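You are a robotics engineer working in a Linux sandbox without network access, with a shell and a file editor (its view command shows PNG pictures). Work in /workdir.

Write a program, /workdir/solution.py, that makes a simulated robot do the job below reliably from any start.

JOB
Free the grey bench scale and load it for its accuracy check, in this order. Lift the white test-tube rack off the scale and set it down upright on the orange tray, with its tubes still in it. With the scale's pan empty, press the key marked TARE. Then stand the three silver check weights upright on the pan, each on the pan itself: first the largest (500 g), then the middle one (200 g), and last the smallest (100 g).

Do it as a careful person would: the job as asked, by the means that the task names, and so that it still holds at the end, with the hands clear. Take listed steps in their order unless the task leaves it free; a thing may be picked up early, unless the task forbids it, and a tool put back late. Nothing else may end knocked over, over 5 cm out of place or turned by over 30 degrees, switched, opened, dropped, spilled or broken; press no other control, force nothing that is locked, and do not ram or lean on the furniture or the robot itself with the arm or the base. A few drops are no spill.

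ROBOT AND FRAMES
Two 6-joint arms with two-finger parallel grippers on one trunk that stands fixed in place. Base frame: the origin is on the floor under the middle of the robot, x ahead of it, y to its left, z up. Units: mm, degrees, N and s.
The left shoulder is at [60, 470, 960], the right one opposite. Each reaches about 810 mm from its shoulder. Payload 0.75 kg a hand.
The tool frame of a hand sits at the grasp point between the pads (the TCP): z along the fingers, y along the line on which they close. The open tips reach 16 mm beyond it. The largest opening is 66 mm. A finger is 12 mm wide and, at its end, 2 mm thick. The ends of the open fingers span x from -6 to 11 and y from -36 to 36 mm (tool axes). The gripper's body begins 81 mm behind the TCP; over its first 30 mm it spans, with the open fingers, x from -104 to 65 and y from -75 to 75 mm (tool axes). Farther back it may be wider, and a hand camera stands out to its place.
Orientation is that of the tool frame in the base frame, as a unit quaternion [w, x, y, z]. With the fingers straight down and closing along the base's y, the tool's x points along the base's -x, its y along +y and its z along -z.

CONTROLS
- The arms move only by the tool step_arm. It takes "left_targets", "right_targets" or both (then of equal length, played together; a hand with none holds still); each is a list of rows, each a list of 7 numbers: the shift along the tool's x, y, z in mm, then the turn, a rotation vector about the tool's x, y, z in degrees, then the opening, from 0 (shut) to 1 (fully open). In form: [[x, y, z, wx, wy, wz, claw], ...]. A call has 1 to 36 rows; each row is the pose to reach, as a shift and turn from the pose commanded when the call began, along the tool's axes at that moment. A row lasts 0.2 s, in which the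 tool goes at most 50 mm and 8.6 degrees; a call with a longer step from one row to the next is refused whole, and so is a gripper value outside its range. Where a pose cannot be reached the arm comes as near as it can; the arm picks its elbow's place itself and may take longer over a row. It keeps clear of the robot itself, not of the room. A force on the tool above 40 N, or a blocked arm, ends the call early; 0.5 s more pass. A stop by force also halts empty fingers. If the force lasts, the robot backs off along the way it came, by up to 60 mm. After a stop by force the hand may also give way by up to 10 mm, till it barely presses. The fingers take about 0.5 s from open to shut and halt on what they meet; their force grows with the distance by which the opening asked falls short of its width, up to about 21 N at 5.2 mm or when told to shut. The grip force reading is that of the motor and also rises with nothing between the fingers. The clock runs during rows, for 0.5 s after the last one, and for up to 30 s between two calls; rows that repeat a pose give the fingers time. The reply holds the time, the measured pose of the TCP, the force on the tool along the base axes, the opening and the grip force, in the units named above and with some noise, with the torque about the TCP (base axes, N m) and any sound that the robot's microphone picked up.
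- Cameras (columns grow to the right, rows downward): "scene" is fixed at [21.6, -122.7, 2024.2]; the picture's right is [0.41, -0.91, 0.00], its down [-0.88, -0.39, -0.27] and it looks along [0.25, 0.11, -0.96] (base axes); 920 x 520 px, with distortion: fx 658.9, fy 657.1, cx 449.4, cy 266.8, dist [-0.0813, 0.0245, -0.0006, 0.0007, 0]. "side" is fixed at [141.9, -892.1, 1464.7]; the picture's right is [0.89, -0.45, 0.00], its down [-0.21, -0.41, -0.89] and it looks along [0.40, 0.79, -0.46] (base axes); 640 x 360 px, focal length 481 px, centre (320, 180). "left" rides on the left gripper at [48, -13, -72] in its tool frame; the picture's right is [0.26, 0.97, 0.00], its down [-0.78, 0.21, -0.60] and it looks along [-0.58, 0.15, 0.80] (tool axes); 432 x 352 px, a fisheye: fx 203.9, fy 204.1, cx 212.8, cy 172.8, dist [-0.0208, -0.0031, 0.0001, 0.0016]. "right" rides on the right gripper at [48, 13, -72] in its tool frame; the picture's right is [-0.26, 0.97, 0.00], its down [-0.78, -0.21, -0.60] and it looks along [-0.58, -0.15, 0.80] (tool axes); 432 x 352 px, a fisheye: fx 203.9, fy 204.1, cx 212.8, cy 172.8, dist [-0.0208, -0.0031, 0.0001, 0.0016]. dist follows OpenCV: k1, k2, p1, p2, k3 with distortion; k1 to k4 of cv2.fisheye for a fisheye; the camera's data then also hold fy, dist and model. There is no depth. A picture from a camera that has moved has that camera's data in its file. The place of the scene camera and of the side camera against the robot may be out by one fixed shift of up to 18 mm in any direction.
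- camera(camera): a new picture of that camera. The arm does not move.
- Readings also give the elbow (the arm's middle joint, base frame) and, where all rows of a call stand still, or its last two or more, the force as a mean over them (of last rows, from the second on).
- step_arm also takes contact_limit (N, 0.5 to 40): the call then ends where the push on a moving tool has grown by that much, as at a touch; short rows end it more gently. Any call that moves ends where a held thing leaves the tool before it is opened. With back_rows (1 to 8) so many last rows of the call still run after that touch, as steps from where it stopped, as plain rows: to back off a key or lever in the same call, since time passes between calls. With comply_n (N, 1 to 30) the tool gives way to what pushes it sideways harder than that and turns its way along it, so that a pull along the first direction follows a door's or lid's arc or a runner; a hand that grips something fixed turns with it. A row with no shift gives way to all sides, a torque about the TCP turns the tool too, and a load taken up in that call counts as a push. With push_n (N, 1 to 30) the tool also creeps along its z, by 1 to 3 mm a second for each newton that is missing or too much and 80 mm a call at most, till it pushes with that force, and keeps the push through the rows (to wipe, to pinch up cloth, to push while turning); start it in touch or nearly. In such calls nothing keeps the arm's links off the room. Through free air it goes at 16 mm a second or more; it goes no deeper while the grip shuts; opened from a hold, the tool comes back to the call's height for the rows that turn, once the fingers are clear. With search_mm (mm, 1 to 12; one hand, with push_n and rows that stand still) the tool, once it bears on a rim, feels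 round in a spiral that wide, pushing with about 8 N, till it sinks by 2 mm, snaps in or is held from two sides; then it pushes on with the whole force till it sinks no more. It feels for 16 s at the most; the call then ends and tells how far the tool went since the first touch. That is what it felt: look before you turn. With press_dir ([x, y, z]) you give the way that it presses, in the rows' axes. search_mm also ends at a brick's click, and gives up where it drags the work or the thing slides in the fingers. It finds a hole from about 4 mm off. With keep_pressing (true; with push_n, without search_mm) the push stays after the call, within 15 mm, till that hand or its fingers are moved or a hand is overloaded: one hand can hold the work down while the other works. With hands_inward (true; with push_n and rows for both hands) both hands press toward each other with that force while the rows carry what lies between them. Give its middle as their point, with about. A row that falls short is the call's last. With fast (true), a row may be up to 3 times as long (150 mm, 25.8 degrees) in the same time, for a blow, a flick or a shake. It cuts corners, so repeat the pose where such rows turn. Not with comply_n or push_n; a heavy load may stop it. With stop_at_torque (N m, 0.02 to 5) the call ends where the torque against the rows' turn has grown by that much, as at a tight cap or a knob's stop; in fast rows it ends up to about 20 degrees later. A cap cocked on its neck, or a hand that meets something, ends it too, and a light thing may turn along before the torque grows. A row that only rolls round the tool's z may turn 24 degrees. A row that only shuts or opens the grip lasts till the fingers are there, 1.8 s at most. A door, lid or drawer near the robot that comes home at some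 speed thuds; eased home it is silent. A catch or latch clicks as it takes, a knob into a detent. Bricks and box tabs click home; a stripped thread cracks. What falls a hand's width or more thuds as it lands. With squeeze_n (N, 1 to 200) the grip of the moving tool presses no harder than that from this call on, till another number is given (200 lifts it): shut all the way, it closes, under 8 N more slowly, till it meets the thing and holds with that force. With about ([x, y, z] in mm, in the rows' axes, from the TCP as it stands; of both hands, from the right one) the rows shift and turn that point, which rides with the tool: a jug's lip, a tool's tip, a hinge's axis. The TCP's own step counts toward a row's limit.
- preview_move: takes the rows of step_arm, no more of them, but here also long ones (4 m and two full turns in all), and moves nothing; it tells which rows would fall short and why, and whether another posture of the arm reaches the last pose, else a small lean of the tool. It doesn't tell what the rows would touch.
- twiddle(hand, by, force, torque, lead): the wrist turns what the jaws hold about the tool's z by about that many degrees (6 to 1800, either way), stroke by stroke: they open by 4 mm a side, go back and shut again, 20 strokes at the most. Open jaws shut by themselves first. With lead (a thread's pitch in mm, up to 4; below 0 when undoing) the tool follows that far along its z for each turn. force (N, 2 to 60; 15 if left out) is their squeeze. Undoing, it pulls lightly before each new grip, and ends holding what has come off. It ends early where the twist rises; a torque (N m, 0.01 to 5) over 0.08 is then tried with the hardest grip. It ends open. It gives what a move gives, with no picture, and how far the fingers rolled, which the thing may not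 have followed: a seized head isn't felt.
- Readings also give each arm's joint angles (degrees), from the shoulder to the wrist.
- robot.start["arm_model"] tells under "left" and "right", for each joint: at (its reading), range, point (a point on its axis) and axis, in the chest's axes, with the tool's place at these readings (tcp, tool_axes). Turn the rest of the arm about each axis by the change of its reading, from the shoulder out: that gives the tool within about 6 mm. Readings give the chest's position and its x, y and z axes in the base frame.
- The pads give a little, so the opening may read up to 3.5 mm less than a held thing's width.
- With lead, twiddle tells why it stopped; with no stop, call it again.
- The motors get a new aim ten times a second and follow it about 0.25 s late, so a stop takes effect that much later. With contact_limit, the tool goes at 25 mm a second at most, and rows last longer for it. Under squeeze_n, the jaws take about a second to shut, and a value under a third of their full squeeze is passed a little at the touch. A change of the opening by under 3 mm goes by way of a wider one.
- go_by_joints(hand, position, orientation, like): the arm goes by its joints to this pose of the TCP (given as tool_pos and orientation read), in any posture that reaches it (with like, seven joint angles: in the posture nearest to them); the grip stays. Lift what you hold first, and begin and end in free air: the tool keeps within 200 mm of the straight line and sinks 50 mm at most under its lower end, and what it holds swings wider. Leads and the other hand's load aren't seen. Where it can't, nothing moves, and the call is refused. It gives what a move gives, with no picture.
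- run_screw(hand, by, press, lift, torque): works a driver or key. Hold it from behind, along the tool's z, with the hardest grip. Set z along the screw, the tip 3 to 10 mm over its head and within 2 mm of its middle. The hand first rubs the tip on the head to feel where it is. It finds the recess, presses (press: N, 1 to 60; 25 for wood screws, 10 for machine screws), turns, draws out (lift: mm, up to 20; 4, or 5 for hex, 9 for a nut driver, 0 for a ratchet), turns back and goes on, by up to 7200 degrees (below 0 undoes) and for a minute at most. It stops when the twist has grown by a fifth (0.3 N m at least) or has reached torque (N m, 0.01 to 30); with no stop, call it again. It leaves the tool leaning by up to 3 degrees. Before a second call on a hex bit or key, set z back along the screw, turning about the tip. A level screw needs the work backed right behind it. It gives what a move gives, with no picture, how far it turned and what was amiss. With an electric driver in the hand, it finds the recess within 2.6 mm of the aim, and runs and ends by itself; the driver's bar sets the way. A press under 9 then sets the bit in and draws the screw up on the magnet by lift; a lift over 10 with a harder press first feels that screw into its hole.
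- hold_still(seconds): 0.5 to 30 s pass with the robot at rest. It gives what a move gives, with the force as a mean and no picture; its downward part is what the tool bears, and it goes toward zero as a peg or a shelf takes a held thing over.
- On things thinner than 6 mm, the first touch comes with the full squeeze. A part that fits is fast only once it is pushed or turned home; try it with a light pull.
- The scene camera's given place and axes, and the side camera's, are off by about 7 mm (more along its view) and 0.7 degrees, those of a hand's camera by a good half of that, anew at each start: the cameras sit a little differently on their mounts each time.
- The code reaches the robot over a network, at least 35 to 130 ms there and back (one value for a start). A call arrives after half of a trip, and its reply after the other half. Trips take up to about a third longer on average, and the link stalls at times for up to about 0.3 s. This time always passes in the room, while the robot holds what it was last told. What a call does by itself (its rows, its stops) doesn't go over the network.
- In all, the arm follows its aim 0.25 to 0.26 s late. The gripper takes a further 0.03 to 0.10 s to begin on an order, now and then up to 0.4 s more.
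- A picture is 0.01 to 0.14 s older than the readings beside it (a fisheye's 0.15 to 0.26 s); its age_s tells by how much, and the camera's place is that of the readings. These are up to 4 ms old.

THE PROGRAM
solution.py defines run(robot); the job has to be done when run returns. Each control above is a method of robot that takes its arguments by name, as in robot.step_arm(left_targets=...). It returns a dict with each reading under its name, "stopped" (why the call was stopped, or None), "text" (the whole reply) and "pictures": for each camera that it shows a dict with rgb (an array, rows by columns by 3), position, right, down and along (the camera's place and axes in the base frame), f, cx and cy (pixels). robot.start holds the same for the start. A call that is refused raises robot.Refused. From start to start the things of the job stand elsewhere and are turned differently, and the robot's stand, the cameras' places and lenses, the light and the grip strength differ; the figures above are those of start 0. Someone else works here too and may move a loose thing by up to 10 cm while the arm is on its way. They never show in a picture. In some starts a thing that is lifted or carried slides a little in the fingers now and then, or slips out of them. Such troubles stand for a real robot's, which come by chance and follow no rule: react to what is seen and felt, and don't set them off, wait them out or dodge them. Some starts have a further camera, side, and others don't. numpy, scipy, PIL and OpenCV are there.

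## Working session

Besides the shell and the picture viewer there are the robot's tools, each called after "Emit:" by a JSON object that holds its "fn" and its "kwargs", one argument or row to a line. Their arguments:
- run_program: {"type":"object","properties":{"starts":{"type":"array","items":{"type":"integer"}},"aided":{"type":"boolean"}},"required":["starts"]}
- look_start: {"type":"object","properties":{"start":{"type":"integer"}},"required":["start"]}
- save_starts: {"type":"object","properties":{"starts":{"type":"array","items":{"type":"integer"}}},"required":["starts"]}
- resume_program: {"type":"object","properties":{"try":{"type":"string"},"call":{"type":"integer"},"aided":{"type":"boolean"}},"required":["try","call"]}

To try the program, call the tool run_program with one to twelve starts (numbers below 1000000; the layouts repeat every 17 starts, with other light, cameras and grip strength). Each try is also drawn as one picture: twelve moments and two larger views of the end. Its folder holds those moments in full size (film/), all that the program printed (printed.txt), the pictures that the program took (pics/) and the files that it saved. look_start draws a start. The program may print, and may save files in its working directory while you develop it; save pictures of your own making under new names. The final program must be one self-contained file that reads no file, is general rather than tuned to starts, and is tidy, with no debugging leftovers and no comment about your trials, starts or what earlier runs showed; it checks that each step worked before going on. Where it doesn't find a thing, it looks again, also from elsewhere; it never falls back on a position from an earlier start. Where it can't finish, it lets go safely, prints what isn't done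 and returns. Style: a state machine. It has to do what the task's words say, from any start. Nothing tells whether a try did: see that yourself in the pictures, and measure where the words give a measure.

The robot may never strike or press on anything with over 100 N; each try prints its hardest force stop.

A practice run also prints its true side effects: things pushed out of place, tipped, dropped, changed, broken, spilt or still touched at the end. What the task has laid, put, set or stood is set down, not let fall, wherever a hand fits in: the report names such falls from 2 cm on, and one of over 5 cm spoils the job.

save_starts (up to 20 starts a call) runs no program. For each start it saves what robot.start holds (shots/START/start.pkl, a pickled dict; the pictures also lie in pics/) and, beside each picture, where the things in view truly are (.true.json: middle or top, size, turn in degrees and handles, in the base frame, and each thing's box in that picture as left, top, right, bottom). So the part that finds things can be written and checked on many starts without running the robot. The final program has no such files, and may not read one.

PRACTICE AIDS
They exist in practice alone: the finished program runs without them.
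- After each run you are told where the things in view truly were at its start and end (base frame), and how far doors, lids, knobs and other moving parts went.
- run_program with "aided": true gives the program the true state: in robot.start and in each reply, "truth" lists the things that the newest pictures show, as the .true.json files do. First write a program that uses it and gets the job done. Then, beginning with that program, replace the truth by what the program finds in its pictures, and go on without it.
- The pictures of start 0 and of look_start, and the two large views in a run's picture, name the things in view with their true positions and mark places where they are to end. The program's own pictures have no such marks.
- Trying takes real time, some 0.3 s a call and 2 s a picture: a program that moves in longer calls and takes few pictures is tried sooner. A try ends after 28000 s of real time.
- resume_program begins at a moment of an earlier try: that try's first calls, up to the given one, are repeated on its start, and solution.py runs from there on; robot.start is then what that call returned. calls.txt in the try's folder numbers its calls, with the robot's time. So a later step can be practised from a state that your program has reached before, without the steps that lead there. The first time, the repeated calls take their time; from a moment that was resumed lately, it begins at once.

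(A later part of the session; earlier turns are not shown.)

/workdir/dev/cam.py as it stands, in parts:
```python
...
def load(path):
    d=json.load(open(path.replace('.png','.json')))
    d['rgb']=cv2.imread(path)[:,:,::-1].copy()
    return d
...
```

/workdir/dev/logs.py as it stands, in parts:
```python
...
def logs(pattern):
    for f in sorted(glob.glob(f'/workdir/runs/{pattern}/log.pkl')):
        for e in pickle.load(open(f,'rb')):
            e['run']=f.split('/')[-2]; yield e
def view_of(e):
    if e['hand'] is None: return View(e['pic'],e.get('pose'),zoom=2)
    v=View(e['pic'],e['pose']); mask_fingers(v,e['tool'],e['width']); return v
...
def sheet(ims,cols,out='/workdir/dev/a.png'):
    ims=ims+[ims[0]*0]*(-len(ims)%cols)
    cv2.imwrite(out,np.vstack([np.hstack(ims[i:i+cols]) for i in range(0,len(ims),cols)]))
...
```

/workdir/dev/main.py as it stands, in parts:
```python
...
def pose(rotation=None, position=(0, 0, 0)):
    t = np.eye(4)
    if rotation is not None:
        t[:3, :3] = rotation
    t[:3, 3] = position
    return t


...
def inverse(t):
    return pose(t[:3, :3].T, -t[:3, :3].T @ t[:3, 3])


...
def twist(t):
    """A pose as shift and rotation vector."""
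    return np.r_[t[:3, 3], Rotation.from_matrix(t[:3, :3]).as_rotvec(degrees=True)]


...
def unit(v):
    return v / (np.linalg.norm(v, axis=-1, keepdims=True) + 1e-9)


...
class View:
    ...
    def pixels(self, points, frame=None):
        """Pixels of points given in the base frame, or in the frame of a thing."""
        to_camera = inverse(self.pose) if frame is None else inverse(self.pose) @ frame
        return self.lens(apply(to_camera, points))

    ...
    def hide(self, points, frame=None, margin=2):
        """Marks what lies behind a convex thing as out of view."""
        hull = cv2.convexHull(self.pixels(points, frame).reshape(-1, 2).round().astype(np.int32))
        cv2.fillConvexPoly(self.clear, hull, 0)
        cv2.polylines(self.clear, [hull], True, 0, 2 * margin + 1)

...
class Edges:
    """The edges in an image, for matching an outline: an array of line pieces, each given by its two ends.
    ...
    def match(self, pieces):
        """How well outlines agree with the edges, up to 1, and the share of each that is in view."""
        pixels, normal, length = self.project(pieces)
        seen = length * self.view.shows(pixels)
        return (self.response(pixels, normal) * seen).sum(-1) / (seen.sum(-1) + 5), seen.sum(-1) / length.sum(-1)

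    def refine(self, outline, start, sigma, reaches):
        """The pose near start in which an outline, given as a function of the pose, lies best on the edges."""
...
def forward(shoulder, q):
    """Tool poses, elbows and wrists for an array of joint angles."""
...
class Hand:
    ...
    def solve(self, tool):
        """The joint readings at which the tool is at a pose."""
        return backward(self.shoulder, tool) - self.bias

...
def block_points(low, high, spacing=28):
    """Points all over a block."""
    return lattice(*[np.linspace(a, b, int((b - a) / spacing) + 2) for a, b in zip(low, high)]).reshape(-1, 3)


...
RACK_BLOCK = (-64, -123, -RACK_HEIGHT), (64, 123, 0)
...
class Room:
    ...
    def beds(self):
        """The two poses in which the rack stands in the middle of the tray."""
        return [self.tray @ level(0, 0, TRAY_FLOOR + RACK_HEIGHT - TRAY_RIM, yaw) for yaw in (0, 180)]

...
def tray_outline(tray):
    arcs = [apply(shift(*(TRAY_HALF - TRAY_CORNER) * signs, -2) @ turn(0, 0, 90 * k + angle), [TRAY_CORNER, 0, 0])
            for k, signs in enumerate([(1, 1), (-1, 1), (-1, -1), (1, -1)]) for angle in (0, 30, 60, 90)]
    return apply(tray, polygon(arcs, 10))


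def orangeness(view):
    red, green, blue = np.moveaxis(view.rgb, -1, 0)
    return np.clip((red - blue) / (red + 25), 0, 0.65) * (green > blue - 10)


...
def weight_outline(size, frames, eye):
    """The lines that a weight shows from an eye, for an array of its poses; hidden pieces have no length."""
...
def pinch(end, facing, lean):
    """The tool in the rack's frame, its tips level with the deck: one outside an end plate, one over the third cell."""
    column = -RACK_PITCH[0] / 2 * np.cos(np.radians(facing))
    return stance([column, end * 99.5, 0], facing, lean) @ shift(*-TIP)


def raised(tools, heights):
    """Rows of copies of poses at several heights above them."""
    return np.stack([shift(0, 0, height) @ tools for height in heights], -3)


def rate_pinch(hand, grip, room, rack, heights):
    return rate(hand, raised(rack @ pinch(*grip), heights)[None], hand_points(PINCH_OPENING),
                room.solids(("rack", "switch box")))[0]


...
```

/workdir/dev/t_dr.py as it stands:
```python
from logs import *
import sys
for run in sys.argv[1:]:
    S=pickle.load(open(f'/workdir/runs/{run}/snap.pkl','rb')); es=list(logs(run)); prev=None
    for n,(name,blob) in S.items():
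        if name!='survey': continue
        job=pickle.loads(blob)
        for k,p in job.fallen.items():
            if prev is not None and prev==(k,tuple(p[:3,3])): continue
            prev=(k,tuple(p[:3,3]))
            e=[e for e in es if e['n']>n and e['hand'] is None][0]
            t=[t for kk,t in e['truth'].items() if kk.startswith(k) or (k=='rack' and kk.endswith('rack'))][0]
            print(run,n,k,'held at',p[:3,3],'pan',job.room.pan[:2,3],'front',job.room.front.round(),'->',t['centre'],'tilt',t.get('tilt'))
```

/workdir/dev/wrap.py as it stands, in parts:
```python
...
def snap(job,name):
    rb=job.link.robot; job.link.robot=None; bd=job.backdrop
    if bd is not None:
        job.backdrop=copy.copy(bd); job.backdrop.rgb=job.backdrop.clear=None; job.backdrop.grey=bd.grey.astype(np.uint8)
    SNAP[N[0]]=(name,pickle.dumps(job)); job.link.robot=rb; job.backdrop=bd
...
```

Emit:
{"fn": "run_program", "kwargs": {
  "starts": [0,3,7,8,9,11,12,14,16],
  "aided": true
}}

```text
start 0: the program ran to its end; ended at 485 s after 233 calls; force stops 0; side effects: none; picture: runs/017_start0/film.png
truly, at the start (base frame, mm): test-tube rack middle [510.0, -158.0, 997.0], turned -180.0 degrees; orange tray middle [508.0, 254.0, 859.0], turned -99.0 degrees; tare key middle [300.0, -227.0, 902.0], slid to -0.0 (shut 0.0, open 2.0); large check weight middle [531.0, -424.0, 884.0], turned -43.0 degrees; scale pan top [480.0, -158.0, 961.0], turned -90.0 degrees; middle check weight middle [611.0, -437.0, 875.0], turned -29.0 degrees; small check weight middle [329.0, 75.0, 870.0], turned -156.0 degrees; tube cap middle [458.0, -188.0, 1079.0], turned -133.0 degrees; empty tube middle [458.0, -188.0, 1024.0], turned -133.0 degrees; tube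 cap middle [500.0, -267.0, 1079.0], turned -135.0 degrees; tube cap middle [500.0, -148.0, 1079.0], turned 152.0 degrees; waste tube middle [500.0, -267.0, 1024.0], turned -135.0 degrees; empty tube middle [500.0, -148.0, 1024.0], turned 152.0 degrees; tube cap middle [541.0, -208.0, 1079.0], turned 134.0 degrees; balance tube middle [541.0, -208.0, 1024.0], turned 134.0 degrees; tube cap middle [562.0, -148.0, 1079.0], turned 130.0 degrees
truly, at the end (base frame, mm): test-tube rack middle [508.0, 255.0, 889.0], turned -99.0 degrees; orange tray middle [508.0, 254.0, 859.0], turned -99.0 degrees; tare key middle [300.0, -227.0, 902.0], slid to -0.0 (shut 0.0, open 2.0); large check weight middle [506.0, -61.0, 996.0], turned 14.0 degrees; scale pan top [480.0, -158.0, 961.0], turned -90.0 degrees; middle check weight middle [421.0, -68.0, 987.0], turned 16.0 degrees; small check weight middle [502.0, -158.0, 982.0], turned -156.0 degrees
truly, parts that move: tare key slides from 0 (shut) to 2 (open) mm: -0 at the start, -0 to 1.5 on the way, -0 at the end; scale power key slides from 0 (shut) to 2 (open) mm: -0 at the start, -0 to -0 on the way, -0 at the end; monitor power button slides from 0 (shut) to 2 (open) mm: -0 at the start, -0 to -0 on the way, -0 at the end; cell light button slides from 0 (shut) to 2 (open) mm: -0 at the start, -0 to -0 on the way, -0 at the end; top drawer slides from 0 (shut) to 475 (open) mm: 0 at the start, 0 to 0 on the way, 0 at the end; second drawer slides from 0 (shut) to 475 (open) mm: 0 at the start, 0 to 0 on the way, 0 at the end; vortex mixer key slides from 0 (shut) to 2 (open) mm: -0 at the start, -0 to -0 on the way, -0 at the end
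[119] take_weight: the large weight is not where it was seen
The scale is tared and loaded.
calls 233

start 3: the program ran to its end; ended at 480 s after 225 calls; force stops 0; side effects: none; picture: runs/017_start3/film.png
truly, at the start (base frame, mm): test-tube rack middle [460.0, -317.0, 997.0], turned 180.0 degrees; orange tray middle [411.0, 121.0, 859.0], turned 133.0 degrees; tare key middle [250.0, -386.0, 902.0], slid to -0.0 (shut 0.0, open 2.0); large check weight middle [473.0, -532.0, 884.0], turned -73.0 degrees; scale pan top [430.0, -317.0, 961.0], turned -90.0 degrees; middle check weight middle [472.0, -665.0, 875.0], turned 125.0 degrees; small check weight middle [323.0, -133.0, 870.0], turned -1.0 degrees; tube cap middle [408.0, -347.0, 1079.0], turned -133.0 degrees; empty tube middle [408.0, -347.0, 1024.0], turned -133.0 degrees; tube cap middle [450.0, -426.0, 1079.0], turned -135.0 degrees; tube cap middle [450.0, -307.0, 1079.0], turned 152.0 degrees; waste tube middle [450.0, -426.0, 1024.0], turned -135.0 degrees; tube cap middle [491.0, -367.0, 1079.0], turned 134.0 degrees; empty tube middle [450.0, -307.0, 1024.0], turned 152.0 degrees; balance tube middle [491.0, -367.0, 1024.0], turned 134.0 degrees; tube cap middle [512.0, -307.0, 1079.0], turned 130.0 degrees
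truly, at the end (base frame, mm): test-tube rack middle [408.0, 118.0, 889.0], turned 133.0 degrees; orange tray middle [411.0, 121.0, 859.0], turned 133.0 degrees; tare key middle [250.0, -386.0, 902.0], slid to -0.0 (shut 0.0, open 2.0); large check weight middle [454.0, -407.0, 996.0], turned 37.0 degrees; scale pan top [430.0, -317.0, 961.0], turned -90.0 degrees; middle check weight middle [450.0, -273.0, 987.0], turned 172.0 degrees; small check weight middle [373.0, -316.0, 982.0], turned 95.0 degrees; stirring rod middle [305.0, -900.0, 853.0], turned -84.0 degrees
truly, parts that move: tare key slides from 0 (shut) to 2 (open) mm: -0 at the start, -0 to 1.5 on the way, -0 at the end; scale power key slides from 0 (shut) to 2 (open) mm: -0 at the start, -0 to -0 on the way, -0 at the end; cell light button slides from 0 (shut) to 2 (open) mm: -0 at the start, -0 to -0 on the way, -0 at the end; top drawer slides from 0 (shut) to 475 (open) mm: 0 at the start, 0 to 0 on the way, 0 at the end; vortex mixer key slides from 0 (shut) to 2 (open) mm: -0 at the start, -0 to -0 on the way, -0 at the end; second drawer slides from 0 (shut) to 475 (open) mm: 0 at the start, 0 to 0 on the way, 0 at the end; vortex cup slides from 0 (shut) to 3 (open) mm: -0 at the start, -0 to -0 on the way, -0 at the end
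[117] carry_weight: the right hand stopped in row 5 (right hand): the held thing left the tool; the commanded pose is now the measured one
The scale is tared and loaded.
calls 225

start 7: the program ran to its end; ended at 1345 s after 527 calls; force stops 0; side effects: weight tipped; weight on the floor; picture: runs/017_start7/film.png
truly, at the start (base frame, mm): test-tube rack middle [510.0, -252.0, 997.0], turned 180.0 degrees; orange tray middle [560.0, 193.0, 859.0], turned 166.0 degrees; tare key middle [300.0, -321.0, 902.0], slid to -0.0 (shut 0.0, open 2.0); large check weight middle [540.0, -528.0, 884.0], turned 90.0 degrees; scale pan top [480.0, -252.0, 961.0], turned -90.0 degrees; middle check weight middle [651.0, -512.0, 875.0], turned 103.0 degrees; small check weight middle [320.0, 75.0, 870.0], turned -145.0 degrees; tube cap middle [458.0, -282.0, 1079.0], turned -133.0 degrees; empty tube middle [458.0, -282.0, 1024.0], turned -133.0 degrees; tube cap middle [500.0, -361.0, 1079.0], turned -135.0 degrees; tube cap middle [500.0, -242.0, 1079.0], turned 152.0 degrees; waste tube middle [500.0, -361.0, 1024.0], turned -135.0 degrees; tube cap middle [541.0, -302.0, 1079.0], turned 134.0 degrees; empty tube middle [500.0, -242.0, 1024.0], turned 152.0 degrees; tube cap middle [562.0, -242.0, 1079.0], turned 130.0 degrees; balance tube middle [541.0, -302.0, 1024.0], turned 134.0 degrees
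truly, at the end (base frame, mm): test-tube rack middle [562.0, 189.0, 889.0], turned 166.0 degrees; orange tray middle [560.0, 193.0, 859.0], turned 166.0 degrees; tare key middle [300.0, -321.0, 902.0], slid to -0.0 (shut 0.0, open 2.0); large check weight middle [499.0, -338.0, 996.0], turned 113.0 degrees; scale pan top [480.0, -252.0, 961.0], turned -90.0 degrees; middle check weight middle [501.0, -205.0, 987.0], turned 137.0 degrees; small check weight middle [65.0, 703.0, 11.0], turned -160.0 degrees; stirring rod middle [355.0, -800.0, 853.0], turned -84.0 degrees
truly, parts that move: tare key slides from 0 (shut) to 2 (open) mm: -0 at the start, -0 to 1.5 on the way, -0 at the end; scale power key slides from 0 (shut) to 2 (open) mm: -0 at the start, -0 to -0 on the way, -0 at the end; cell light button slides from 0 (shut) to 2 (open) mm: -0 at the start, -0 to -0 on the way, -0 at the end; top drawer slides from 0 (shut) to 475 (open) mm: 0 at the start, 0 to 0 on the way, 0 at the end; vortex mixer key slides from 0 (shut) to 2 (open) mm: -0 at the start, -0 to -0 on the way, -0 at the end; second drawer slides from 0 (shut) to 475 (open) mm: 0 at the start, 0 to 0 on the way, 0 at the end; vortex cup slides from 0 (shut) to 3 (open) mm: -0 at the start, -0 to -0 on the way, -0 at the end; heater key slides from 0 (shut) to 2 (open) mm: -0 at the start, -0 to -0 on the way, -0 at the end
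[36] carry_rack: the fingers held only a tube
  ! 167 find_tray thud
[167] find_tray: the left hand stopped in row 5 (left hand): the held thing left the tool; the commanded pose is now the measured one
  ! 168 recover thud, thud
[221] carry_rack: the left hand stopped in row 6 (left hand): the held thing left the tool; the commanded pose is now the measured one
[351] take_weight: the middle weight is not where it was seen
[401] take_weight: the small weight is out of reach
[417] take_weight: the small weight is out of reach
[447] survey: not found: small
[453] take_weight: the small weight is out of reach
[464] take_weight: the small weight is not where it was seen
[476] take_weight: the small weight is not where it was seen
[482] take_weight: the small weight is out of reach
[494] take_weight: the small weight is not where it was seen
[501] take_weight: the small weight is out of reach
[514] take_weight: the small weight is out of reach
[521] take_weight: the small weight is out of reach
[526] take_weight: the small weight is out of reach
Not done: standing the small weight on the pan
calls 527

start 8: the program ran to its end; ended at 623 s after 325 calls; force stops 0; side effects: none; picture: runs/017_start8/film.png
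truly, at the start (base frame, mm): test-tube rack middle [510.0, -140.0, 997.0], turned 180.0 degrees; orange tray middle [496.0, 223.0, 859.0], turned -12.0 degrees; tare key middle [300.0, -209.0, 902.0], slid to -0.0 (shut 0.0, open 2.0); large check weight middle [492.0, -481.0, 884.0], turned 119.0 degrees; scale pan top [480.0, -140.0, 961.0], turned -90.0 degrees; middle check weight middle [578.0, -356.0, 875.0], turned 118.0 degrees; small check weight middle [335.0, 187.0, 870.0], turned 108.0 degrees; tube cap middle [458.0, -170.0, 1079.0], turned -133.0 degrees; tube cap middle [500.0, -249.0, 1079.0], turned -135.0 degrees; empty tube middle [458.0, -170.0, 1024.0], turned -133.0 degrees; waste tube middle [500.0, -249.0, 1024.0], turned -135.0 degrees; tube cap middle [500.0, -130.0, 1079.0], turned 152.0 degrees; tube cap middle [541.0, -190.0, 1079.0], turned 134.0 degrees; empty tube middle [500.0, -130.0, 1024.0], turned 152.0 degrees; balance tube middle [541.0, -190.0, 1024.0], turned 134.0 degrees; tube cap middle [562.0, -130.0, 1079.0], turned 130.0 degrees
truly, at the end (base frame, mm): test-tube rack middle [498.0, 219.0, 889.0], turned 168.0 degrees; orange tray middle [496.0, 223.0, 859.0], turned -12.0 degrees; tare key middle [300.0, -209.0, 902.0], slid to -0.0 (shut 0.0, open 2.0); large check weight middle [502.0, -96.0, 996.0], turned 163.0 degrees; scale pan top [480.0, -140.0, 961.0], turned -90.0 degrees; middle check weight middle [461.0, -187.0, 987.0], turned 76.0 degrees; small check weight middle [417.0, -55.0, 982.0], turned 76.0 degrees; stirring rod middle [355.0, -850.0, 853.0], turned -84.0 degrees
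truly, parts that move: tare key slides from 0 (shut) to 2 (open) mm: -0 at the start, -0 to 1.5 on the way, -0 at the end; scale power key slides from 0 (shut) to 2 (open) mm: -0 at the start, -0 to -0 on the way, -0 at the end; cell light button slides from 0 (shut) to 2 (open) mm: -0 at the start, -0 to -0 on the way, -0 at the end; top drawer slides from 0 (shut) to 475 (open) mm: 0 at the start, 0 to 0 on the way, 0 at the end; second drawer slides from 0 (shut) to 475 (open) mm: 0 at the start, 0 to 0 on the way, 0 at the end; vortex mixer key slides from 0 (shut) to 2 (open) mm: -0 at the start, -0 to -0 on the way, -0 at the end; vortex cup slides from 0 (shut) to 3 (open) mm: -0 at the start, -0 to -0 on the way, -0 at the end
[228] carry_weight: the right hand stopped in row 6 (right hand): the held thing left the tool; the commanded pose is now the measured one
[245] take_weight: the middle weight is not where it was seen
The scale is tared and loaded.
calls 325

start 9: the program ran to its end; ended at 69 s after 14 calls; force stops 0; side effects: none; picture: runs/017_start9/film.png
truly, at the start (base frame, mm): test-tube rack middle [560.0, -169.0, 997.0], turned 180.0 degrees; orange tray middle [548.0, 179.0, 859.0], turned -177.0 degrees; tare key middle [350.0, -238.0, 902.0], slid to -0.0 (shut 0.0, open 2.0); large check weight middle [596.0, -424.0, 884.0], turned -73.0 degrees; scale pan top [530.0, -169.0, 961.0], turned -90.0 degrees; middle check weight middle [586.0, -508.0, 875.0], turned -38.0 degrees; small check weight middle [411.0, 109.0, 870.0], turned -7.0 degrees; tube cap middle [508.0, -199.0, 1079.0], turned -133.0 degrees; empty tube middle [508.0, -199.0, 1024.0], turned -133.0 degrees; tube cap middle [550.0, -159.0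, 1079.0], turned 152.0 degrees; tube cap middle [550.0, -278.0, 1079.0], turned -135.0 degrees; empty tube middle [550.0, -159.0, 1024.0], turned 152.0 degrees; waste tube middle [550.0, -278.0, 1024.0], turned -135.0 degrees; tube cap middle [591.0, -219.0, 1079.0], turned 134.0 degrees; scale power key middle [350.0, -94.0, 902.0], slid to -0.0 (shut 0.0, open 2.0); tube cap middle [612.0, -159.0, 1079.0], turned 130.0 degrees
truly, at the end (base frame, mm): test-tube rack middle [560.0, -169.0, 997.0], turned 180.0 degrees; orange tray middle [548.0, 179.0, 859.0], turned -177.0 degrees; tare key middle [350.0, -238.0, 902.0], slid to -0.0 (shut 0.0, open 2.0); large check weight middle [596.0, -424.0, 884.0], turned -73.0 degrees; middle check weight middle [586.0, -508.0, 875.0], turned -38.0 degrees; small check weight middle [411.0, 109.0, 870.0], turned -7.0 degrees
truly, parts that move: tare key slides from 0 (shut) to 2 (open) mm: -0 at the start, -0 to -0 on the way, -0 at the end; scale power key slides from 0 (shut) to 2 (open) mm: -0 at the start, -0 to -0 on the way, -0 at the end
[3] take_rack: the rack or the tray is out of reach
[4] take_rack: the rack or the tray is out of reach
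[5] take_rack: the rack or the tray is out of reach
[6] take_rack: the rack or the tray is out of reach
[7] take_rack: the rack or the tray is out of reach
[8] take_rack: the rack or the tray is out of reach
[9] take_rack: the rack or the tray is out of reach
[10] take_rack: the rack or the tray is out of reach
[11] take_rack: the rack or the tray is out of reach
[12] take_rack: the rack or the tray is out of reach
[13] take_rack: the rack or the tray is out of reach
[14] take_rack: the rack or the tray is out of reach
Not done: standing the rack on the tray, pressing TARE, standing the large weight on the pan, standing the middle weight on the pan, standing the small weight on the pan
calls 14

start 11: the program ran to its end; ended at 468 s after 236 calls; force stops 0; side effects: none; picture: runs/017_start11/film.png
truly, at the start (base frame, mm): test-tube rack middle [510.0, -135.0, 997.0], turned -180.0 degrees; orange tray middle [552.0, 245.0, 859.0], turned -164.0 degrees; tare key middle [300.0, -204.0, 902.0], slid to -0.0 (shut 0.0, open 2.0); large check weight middle [322.0, -403.0, 884.0], turned -142.0 degrees; scale pan top [480.0, -135.0, 961.0], turned -90.0 degrees; middle check weight middle [634.0, -437.0, 875.0], turned 22.0 degrees; small check weight middle [335.0, 112.0, 870.0], turned 23.0 degrees; tube cap middle [458.0, -165.0, 1079.0], turned -133.0 degrees; tube cap middle [500.0, -244.0, 1079.0], turned -135.0 degrees; empty tube middle [458.0, -165.0, 1024.0], turned -133.0 degrees; tube cap middle [500.0, -125.0, 1079.0], turned 152.0 degrees; waste tube middle [500.0, -244.0, 1024.0], turned -135.0 degrees; tube cap middle [541.0, -185.0, 1079.0], turned 134.0 degrees; empty tube middle [500.0, -125.0, 1024.0], turned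 152.0 degrees; balance tube middle [541.0, -185.0, 1024.0], turned 134.0 degrees; tube cap middle [562.0, -125.0, 1079.0], turned 130.0 degrees
truly, at the end (base frame, mm): test-tube rack middle [556.0, 247.0, 889.0], turned -164.0 degrees; orange tray middle [552.0, 245.0, 859.0], turned -164.0 degrees; tare key middle [300.0, -204.0, 902.0], slid to -0.0 (shut 0.0, open 2.0); large check weight middle [501.0, -89.0, 996.0], turned -118.0 degrees; scale pan top [480.0, -135.0, 961.0], turned -90.0 degrees; middle check weight middle [461.0, -179.0, 987.0], turned 23.0 degrees; small check weight middle [422.0, -49.0, 982.0], turned 0.0 degrees; stirring rod middle [355.0, -850.0, 853.0], turned -84.0 degrees
truly, parts that move: tare key slides from 0 (shut) to 2 (open) mm: -0 at the start, -0 to 1.5 on the way, -0 at the end; scale power key slides from 0 (shut) to 2 (open) mm: -0 at the start, -0 to -0 on the way, -0 at the end; cell light button slides from 0 (shut) to 2 (open) mm: -0 at the start, -0 to -0 on the way, -0 at the end; top drawer slides from 0 (shut) to 475 (open) mm: 0 at the start, 0 to 0 on the way, 0 at the end; second drawer slides from 0 (shut) to 475 (open) mm: 0 at the start, 0 to 0 on the way, 0 at the end; vortex mixer key slides from 0 (shut) to 2 (open) mm: -0 at the start, -0 to -0 on the way, -0 at the end
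[163] take_weight: the middle weight is not where it was seen
The scale is tared and loaded.
calls 236

start 12: the program ran to its end; ended at 414 s after 213 calls; force stops 0; side effects: none; picture: runs/017_start12/film.png
truly, at the start (base frame, mm): test-tube rack middle [410.0, -185.0, 997.0], turned -180.0 degrees; orange tray middle [400.0, 145.0, 859.0], turned 0.0 degrees; tare key middle [200.0, -254.0, 902.0], slid to -0.0 (shut 0.0, open 2.0); large check weight middle [441.0, -461.0, 884.0], turned 131.0 degrees; scale pan top [380.0, -185.0, 961.0], turned -90.0 degrees; middle check weight middle [532.0, -485.0, 875.0], turned 105.0 degrees; small check weight middle [255.0, 61.0, 870.0], turned 5.0 degrees; tube cap middle [400.0, -294.0, 1079.0], turned -135.0 degrees; tube cap middle [358.0, -215.0, 1079.0], turned -133.0 degrees; waste tube middle [400.0, -294.0, 1024.0], turned -135.0 degrees; empty tube middle [358.0, -215.0, 1024.0], turned -133.0 degrees; tube cap middle [441.0, -235.0, 1079.0], turned 134.0 degrees; tube cap middle [400.0, -175.0, 1079.0], turned 152.0 degrees; balance tube middle [441.0, -235.0, 1024.0], turned 134.0 degrees; empty tube middle [400.0, -175.0, 1024.0], turned 152.0 degrees; tube cap middle [462.0, -175.0, 1079.0], turned 130.0 degrees
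truly, at the end (base frame, mm): test-tube rack middle [402.0, 142.0, 889.0], turned 180.0 degrees; orange tray middle [400.0, 145.0, 859.0], turned 0.0 degrees; tare key middle [200.0, -254.0, 902.0], slid to -0.0 (shut 0.0, open 2.0); large check weight middle [396.0, -278.0, 996.0], turned 152.0 degrees; scale pan top [380.0, -185.0, 961.0], turned -90.0 degrees; middle check weight middle [404.0, -142.0, 987.0], turned 128.0 degrees; small check weight middle [322.0, -183.0, 982.0], turned 26.0 degrees
truly, parts that move: tare key slides from 0 (shut) to 2 (open) mm: -0 at the start, -0 to 1.5 on the way, -0 at the end; scale power key slides from 0 (shut) to 2 (open) mm: -0 at the start, -0 to -0 on the way, -0 at the end; cell light button slides from 0 (shut) to 2 (open) mm: -0 at the start, -0 to -0 on the way, -0 at the end; top drawer slides from 0 (shut) to 475 (open) mm: 0 at the start, 0 to 0 on the way, 0 at the end
The scale is tared and loaded.
calls 213

start 14: the program ran to its end; ended at 444 s after 233 calls; force stops 0; side effects: none; picture: runs/017_start14/film.png
truly, at the start (base frame, mm): test-tube rack middle [510.0, -161.0, 997.0], turned 180.0 degrees; orange tray middle [500.0, 169.0, 859.0], turned 0.0 degrees; tare key middle [300.0, -230.0, 902.0], slid to -0.0 (shut 0.0, open 2.0); large check weight middle [396.0, -475.0, 884.0], turned 120.0 degrees; scale pan top [480.0, -161.0, 961.0], turned -90.0 degrees; middle check weight middle [455.0, -473.0, 875.0], turned -161.0 degrees; small check weight middle [364.0, 202.0, 870.0], turned -35.0 degrees; tube cap middle [458.0, -191.0, 1079.0], turned -133.0 degrees; tube cap middle [500.0, -270.0, 1079.0], turned -135.0 degrees; empty tube middle [458.0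, -191.0, 1024.0], turned -133.0 degrees; waste tube middle [500.0, -270.0, 1024.0], turned -135.0 degrees; tube cap middle [500.0, -151.0, 1079.0], turned 152.0 degrees; tube cap middle [541.0, -211.0, 1079.0], turned 134.0 degrees; empty tube middle [500.0, -151.0, 1024.0], turned 152.0 degrees; balance tube middle [541.0, -211.0, 1024.0], turned 134.0 degrees; tube cap middle [562.0, -151.0, 1079.0], turned 130.0 degrees
truly, at the end (base frame, mm): test-tube rack middle [500.0, 169.0, 889.0], turned 180.0 degrees; orange tray middle [500.0, 169.0, 859.0], turned 0.0 degrees; tare key middle [300.0, -230.0, 902.0], slid to -0.0 (shut 0.0, open 2.0); large check weight middle [501.0, -160.0, 996.0], turned 165.0 degrees; scale pan top [480.0, -161.0, 961.0], turned -90.0 degrees; middle check weight middle [420.0, -160.0, 987.0], turned -139.0 degrees; small check weight middle [422.0, -74.0, 982.0], turned -103.0 degrees
truly, parts that move: tare key slides from 0 (shut) to 2 (open) mm: -0 at the start, -0 to 1.5 on the way, -0 at the end; scale power key slides from 0 (shut) to 2 (open) mm: -0 at the start, -0 to -0 on the way, -0 at the end; cell light button slides from 0 (shut) to 2 (open) mm: -0 at the start, -0 to -0 on the way, -0 at the end; top drawer slides from 0 (shut) to 475 (open) mm: 0 at the start, 0 to 0 on the way, 0 at the end; second drawer slides from 0 (shut) to 475 (open) mm: 0 at the start, 0 to 0 on the way, 0 at the end
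The scale is tared and loaded.
calls 233

start 16: the program ran to its end; ended at 418 s after 203 calls; force stops 0; side effects: none; picture: runs/017_start16/film.png
truly, at the start (base frame, mm): test-tube rack middle [460.0, -103.0, 997.0], turned -180.0 degrees; orange tray middle [515.0, 253.0, 859.0], turned 174.0 degrees; tare key middle [250.0, -172.0, 902.0], slid to -0.0 (shut 0.0, open 2.0); large check weight middle [476.0, -369.0, 884.0], turned 69.0 degrees; scale pan top [430.0, -103.0, 961.0], turned -90.0 degrees; middle check weight middle [562.0, -425.0, 875.0], turned 101.0 degrees; small check weight middle [288.0, 140.0, 870.0], turned -34.0 degrees; tube cap middle [408.0, -133.0, 1079.0], turned -133.0 degrees; tube cap middle [450.0, -212.0, 1079.0], turned -135.0 degrees; empty tube middle [408.0, -133.0, 1024.0], turned -133.0 degrees; tube cap middle [450.0, -93.0, 1079.0], turned 152.0 degrees; waste tube middle [450.0, -212.0, 1024.0], turned -135.0 degrees; tube cap middle [491.0, -153.0, 1079.0], turned 134.0 degrees; empty tube middle [450.0, -93.0, 1024.0], turned 152.0 degrees; balance tube middle [491.0, -153.0, 1024.0], turned 134.0 degrees; tube cap middle [512.0, -93.0, 1079.0], turned 130.0 degrees
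truly, at the end (base frame, mm): test-tube rack middle [521.0, 264.0, 889.0], turned 173.0 degrees; orange tray middle [515.0, 253.0, 859.0], turned 174.0 degrees; tare key middle [250.0, -172.0, 902.0], slid to -0.0 (shut 0.0, open 2.0); large check weight middle [450.0, -55.0, 996.0], turned 89.0 degrees; scale pan top [430.0, -103.0, 961.0], turned -90.0 degrees; middle check weight middle [412.0, -143.0, 987.0], turned 147.0 degrees; small check weight middle [372.0, -14.0, 982.0], turned -33.0 degrees; stirring rod middle [305.0, -900.0, 853.0], turned -84.0 degrees
truly, parts that move: tare key slides from 0 (shut) to 2 (open) mm: -0 at the start, -0 to 1.5 on the way, -0 at the end; scale power key slides from 0 (shut) to 2 (open) mm: -0 at the start, -0 to -0 on the way, -0 at the end; cell light button slides from 0 (shut) to 2 (open) mm: -0 at the start, -0 to -0 on the way, -0 at the end; top drawer slides from 0 (shut) to 475 (open) mm: 0 at the start, 0 to 0 on the way, 0 at the end; vortex mixer key slides from 0 (shut) to 2 (open) mm: -0 at the start, -0 to -0 on the way, -0 at the end; vortex cup slides from 0 (shut) to 3 (open) mm: -0 at the start, -0 to -0 on the way, -0 at the end
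The scale is tared and loaded.
calls 203
```

```bash
cd /workdir/dev; cat ../runs/017_start7/trace.txt | head -1 | cut -c1-1100; python t_dr.py 017_start7 017_start3 017_start8; cat > t_9.py <<'E'
from logs import *
S=pickle.load(open('/workdir/runs/017_start9/snap.pkl','rb')); job=pickle.loads(S[4][1]); room=job.room
print(room.rack[:3,3],room.tray[:3,3],room.front)
for h in job.hands:
    for g in itertools.product((-1,1),(0,180),(0,7,14)):
        t=raised(room.rack@pinch(*g),(0,30,60)); q=h.solve(t); w=forward(h.shoulder,q)[2]
        if np.isfinite(q).any(): print(h.name,g,int(min(9999,rate_pinch(h,g,room,room.rack,(0,30,60)))),np.linalg.norm(w-h.shoulder,axis=-1),[int(min(9999,rate_pinch(h,g,room,b,(0,40,80)))) for b in room.beds()])
E
python t_9.py
```

```text
survey@0 take_rack@3 take_rack@7 take_rack@9 carry_rack@33 recover@36 survey@36 take_rack@39 carry_rack@63 carry_rack@70 pass_rack@71 carry_rack@103 set_rack@111 find_tray@112 carry_rack@124 set_rack@136 find_tray@137 carry_rack@149 set_rack@160 find_tray@161 recover@167 survey@169 take_rack@177 take_rack@182 carry_rack@217 recover@221 survey@223 take_rack@231 carry_rack@262 set_rack@267 survey@287 press_tare@290 survey@301 take_weight@304 carry_weight@319 set_weight@325 survey@338 take_weight@341 recover@351 survey@352 take_weight@355 carry_weight@367 set_weight@376 survey@386 take_weight@401 recover@401 survey@401 take_weight@417 recover@417 survey@417 recover@447 survey@447 take_weight@453 recover@453 survey@453 take_weight@458 take_weight@462 recover@464 survey@465 take_weight@472 recover@476 survey@476 take_weight@482 recover@482 survey@482 take_weight@487 take_weight@490 take_weight@492 recover@494 survey@495 take_weight@501 recover@501 survey@501 take_weight@506 take_weight@510 take_weight@512 take_weight@514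 recover@514 survey@515 take_weight@521 recover@521 survey@521 take_w
017_start7 169 rack held at [ 376.4   -4.3 1050.4] pan [ 486.  -246.3] front 308.0 -> [288.0, -32.0, 884.0] tilt 33
017_start7 223 rack held at [ 405.7   39.  1004.8] pan [ 486.  -246.3] front 308.0 -> [380.0, 43.0, 897.0] tilt 9
017_start7 447 small held at [ 657.4 -106.6  850. ] pan [ 486.  -246.3] front 308.0 -> [65.0, 703.0, 11.0] tilt 90
017_start3 119 large held at [ 493.8 -555.9  976.8] pan [ 450.3 -338.8] front 272.0 -> [330.0, -647.0, 868.0] tilt 90
017_start8 230 middle held at [ 564.2 -364.   916.9] pan [ 489.8 -141.4] front 311.0 -> [573.0, -356.0, 875.0] tilt 0
[ 593.2 -161.9 1030.9] [563.9 185.1 869. ] 366.84356597371675
left (-1, 0, 0) 9999 [nan nan nan] [9999, 7]
left (-1, 0, 7) 9999 [nan nan nan] [9999, 9999]
left (-1, 0, 14) 9999 [nan nan nan] [9999, 9999]
left (-1, 180, 0) 9999 [nan nan nan] [9999, 4]
left (-1, 180, 7) 9999 [nan nan nan] [9999, 1]
left (-1, 180, 14) 9999 [nan nan nan] [9999, 0]
left (1, 0, 0) 9999 [nan nan nan] [4, 9999]
left (1, 0, 7) 9999 [nan nan nan] [1, 9999]
left (1, 0, 14) 9999 [nan nan nan] [0, 9999]
left (1, 180, 0) 9999 [nan nan nan] [7, 9999]
left (1, 180, 7) 9999 [nan nan nan] [9999, 9999]
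left (1, 180, 14) 9999 [nan nan nan] [9999, 9999]
right (-1, 0, 0) 9999 [nan nan nan] [9999, 9999]
right (-1, 0, 7) 9999 [nan nan nan] [9999, 9999]
right (-1, 0, 14) 9999 [589.2 604.1   nan] [9999, 9999]
right (-1, 180, 0) 9999 [nan nan nan] [9999, 9999]
right (-1, 180, 7) 9999 [nan nan nan] [9999, 9999]
right (-1, 180, 14) 9999 [nan nan nan] [9999, 9999]
right (1, 0, 0) 9999 [nan nan nan] [9999, 9999]
right (1, 0, 7) 9999 [nan nan nan] [9999, 9999]
right (1, 0, 14) 9999 [nan nan nan] [9999, 9999]
right (1, 180, 0) 9999 [nan nan nan] [9999, 9999]
right (1, 180, 7) 9999 [nan nan nan] [9999, 9999]
right (1, 180, 14) 9999 [nan nan nan] [9999, 9999]
```

```bash
cd /workdir/dev; cat > t_ft.py <<'E'
from logs import *
ims=[]
for e in logs('017_start7'):
    if e['n'] in (112,137,268):
        v=view_of(e); tray=e['room']['tray']; rack=e['tool']@e['load']['held']
        v.hide(block_points(*RACK_BLOCK),rack)
        edges=Edges(v,orangeness(v),.015); t=edges.refine(tray_outline,tray,[6,6,2,.5,.5,.7],[14,7,3])
        runs=np.abs(unit(np.diff(tray_outline(np.eye(4)),axis=1)[:,0]))
        print(e['n'],[edges.match(tray_outline(t)[runs[:,a]>.5]) for a in(0,1)],twist(inverse(tray)@t))
        im=e['pic']['rgb'][:,:,::-1]*(0.5+0.5*v.clear[...,None]); im=cv2.resize(im.astype(np.uint8),None,fx=1.4,fy=1.4)
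        for T,c in((tray,(255,0,0)),(t,(0,255,0))):
            for p in v.pixels(tray_outline(T)[:,0]): cv2.circle(im,tuple(int(a) for a in p*1.4),1,c,-1)
        ims.append(im)
sheet(ims,3)
E
python t_ft.py
```

```text
112 [(np.float64(0.6620112668215299), np.float64(0.09597991523723848)), (np.float64(0.0), np.float64(0.0))] [ 0.4 -1.9 -0.1 -0.  -0.   0.1]
137 [(np.float64(0.6780678919639233), np.float64(0.09635820708527257)), (np.float64(0.0), np.float64(0.0))] [ 0.6 -1.8 -0.1 -0.  -0.   0.1]
268 [(np.float64(0.7134003252521783), np.float64(0.1433659690277997)), (np.float64(0.4261563784845035), np.float64(0.011069238402848819))] [ 0.6  2.3  0.1  0.  -0.   0.1]
```

View /workdir/dev/a.png

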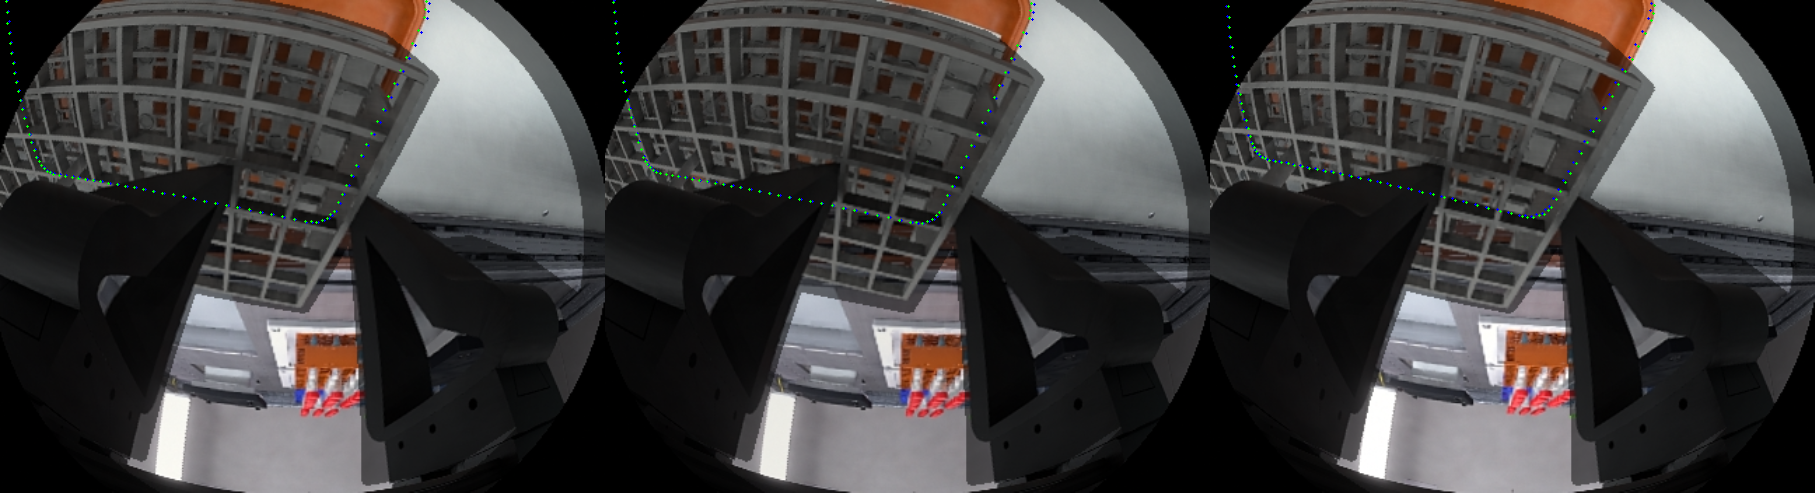

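```bash
cd /workdir/dev; cat > t_nw.py <<'E'
from logs import *
import re,sys
ims=[]
for f in sorted(glob.glob(f'/workdir/runs/{sys.argv[1]}/printed.txt')):
    run=f.split('/')[-2]
    for n,size in re.findall(r'\[(\d+)\] take_weight: the (\w+) weight is not where',open(f).read())[:2]:
        e=[e for e in logs(run) if e['n']==int(n)][0]; v=view_of(e); w=e['room']['weights'][size]
        t=e['truth'][size+' check weight']; tw=np.array(t['centre'])+e['room']['pan'][:3,3]-e['truth']['scale pan']['top']
        print(run,n,size,'known',w[:3,3],'truth',tw,t.get('tilt'))
        im=e['pic']['rgb'][:,:,::-1].copy()
        for p in v.pixels(weight_outline(size,w,v.pose[:3,3])[:,0]): cv2.circle(im,tuple(int(a) for a in p),1,(0,0,255),-1)
        cv2.putText(im,f"{run} {n} {size}",(4,16),0,.5,(0,255,255),1); ims.append(im)
sheet(ims,min(4,len(ims)))
E
python t_nw.py '017_*'
```

```text
017_start0 119 large known [ 532.5 -407.6  850. ] truth [ 517.6 -473.   884. ] 0
017_start11 163 middle known [ 621.3 -450.7  850.8] truth [ 597.7 -361.   875. ] 0
017_start7 351 middle known [ 657.5 -508.3  848.3] truth [ 572.  -511.3  875. ] 0
017_start7 464 small known [ 540.8 -254.2  971.5] truth [ 71.  708.7  11. ] 90
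017_start8 245 middle known [ 581.  -358.7  849.6] truth [ 612.8 -317.4  875. ] 0
```

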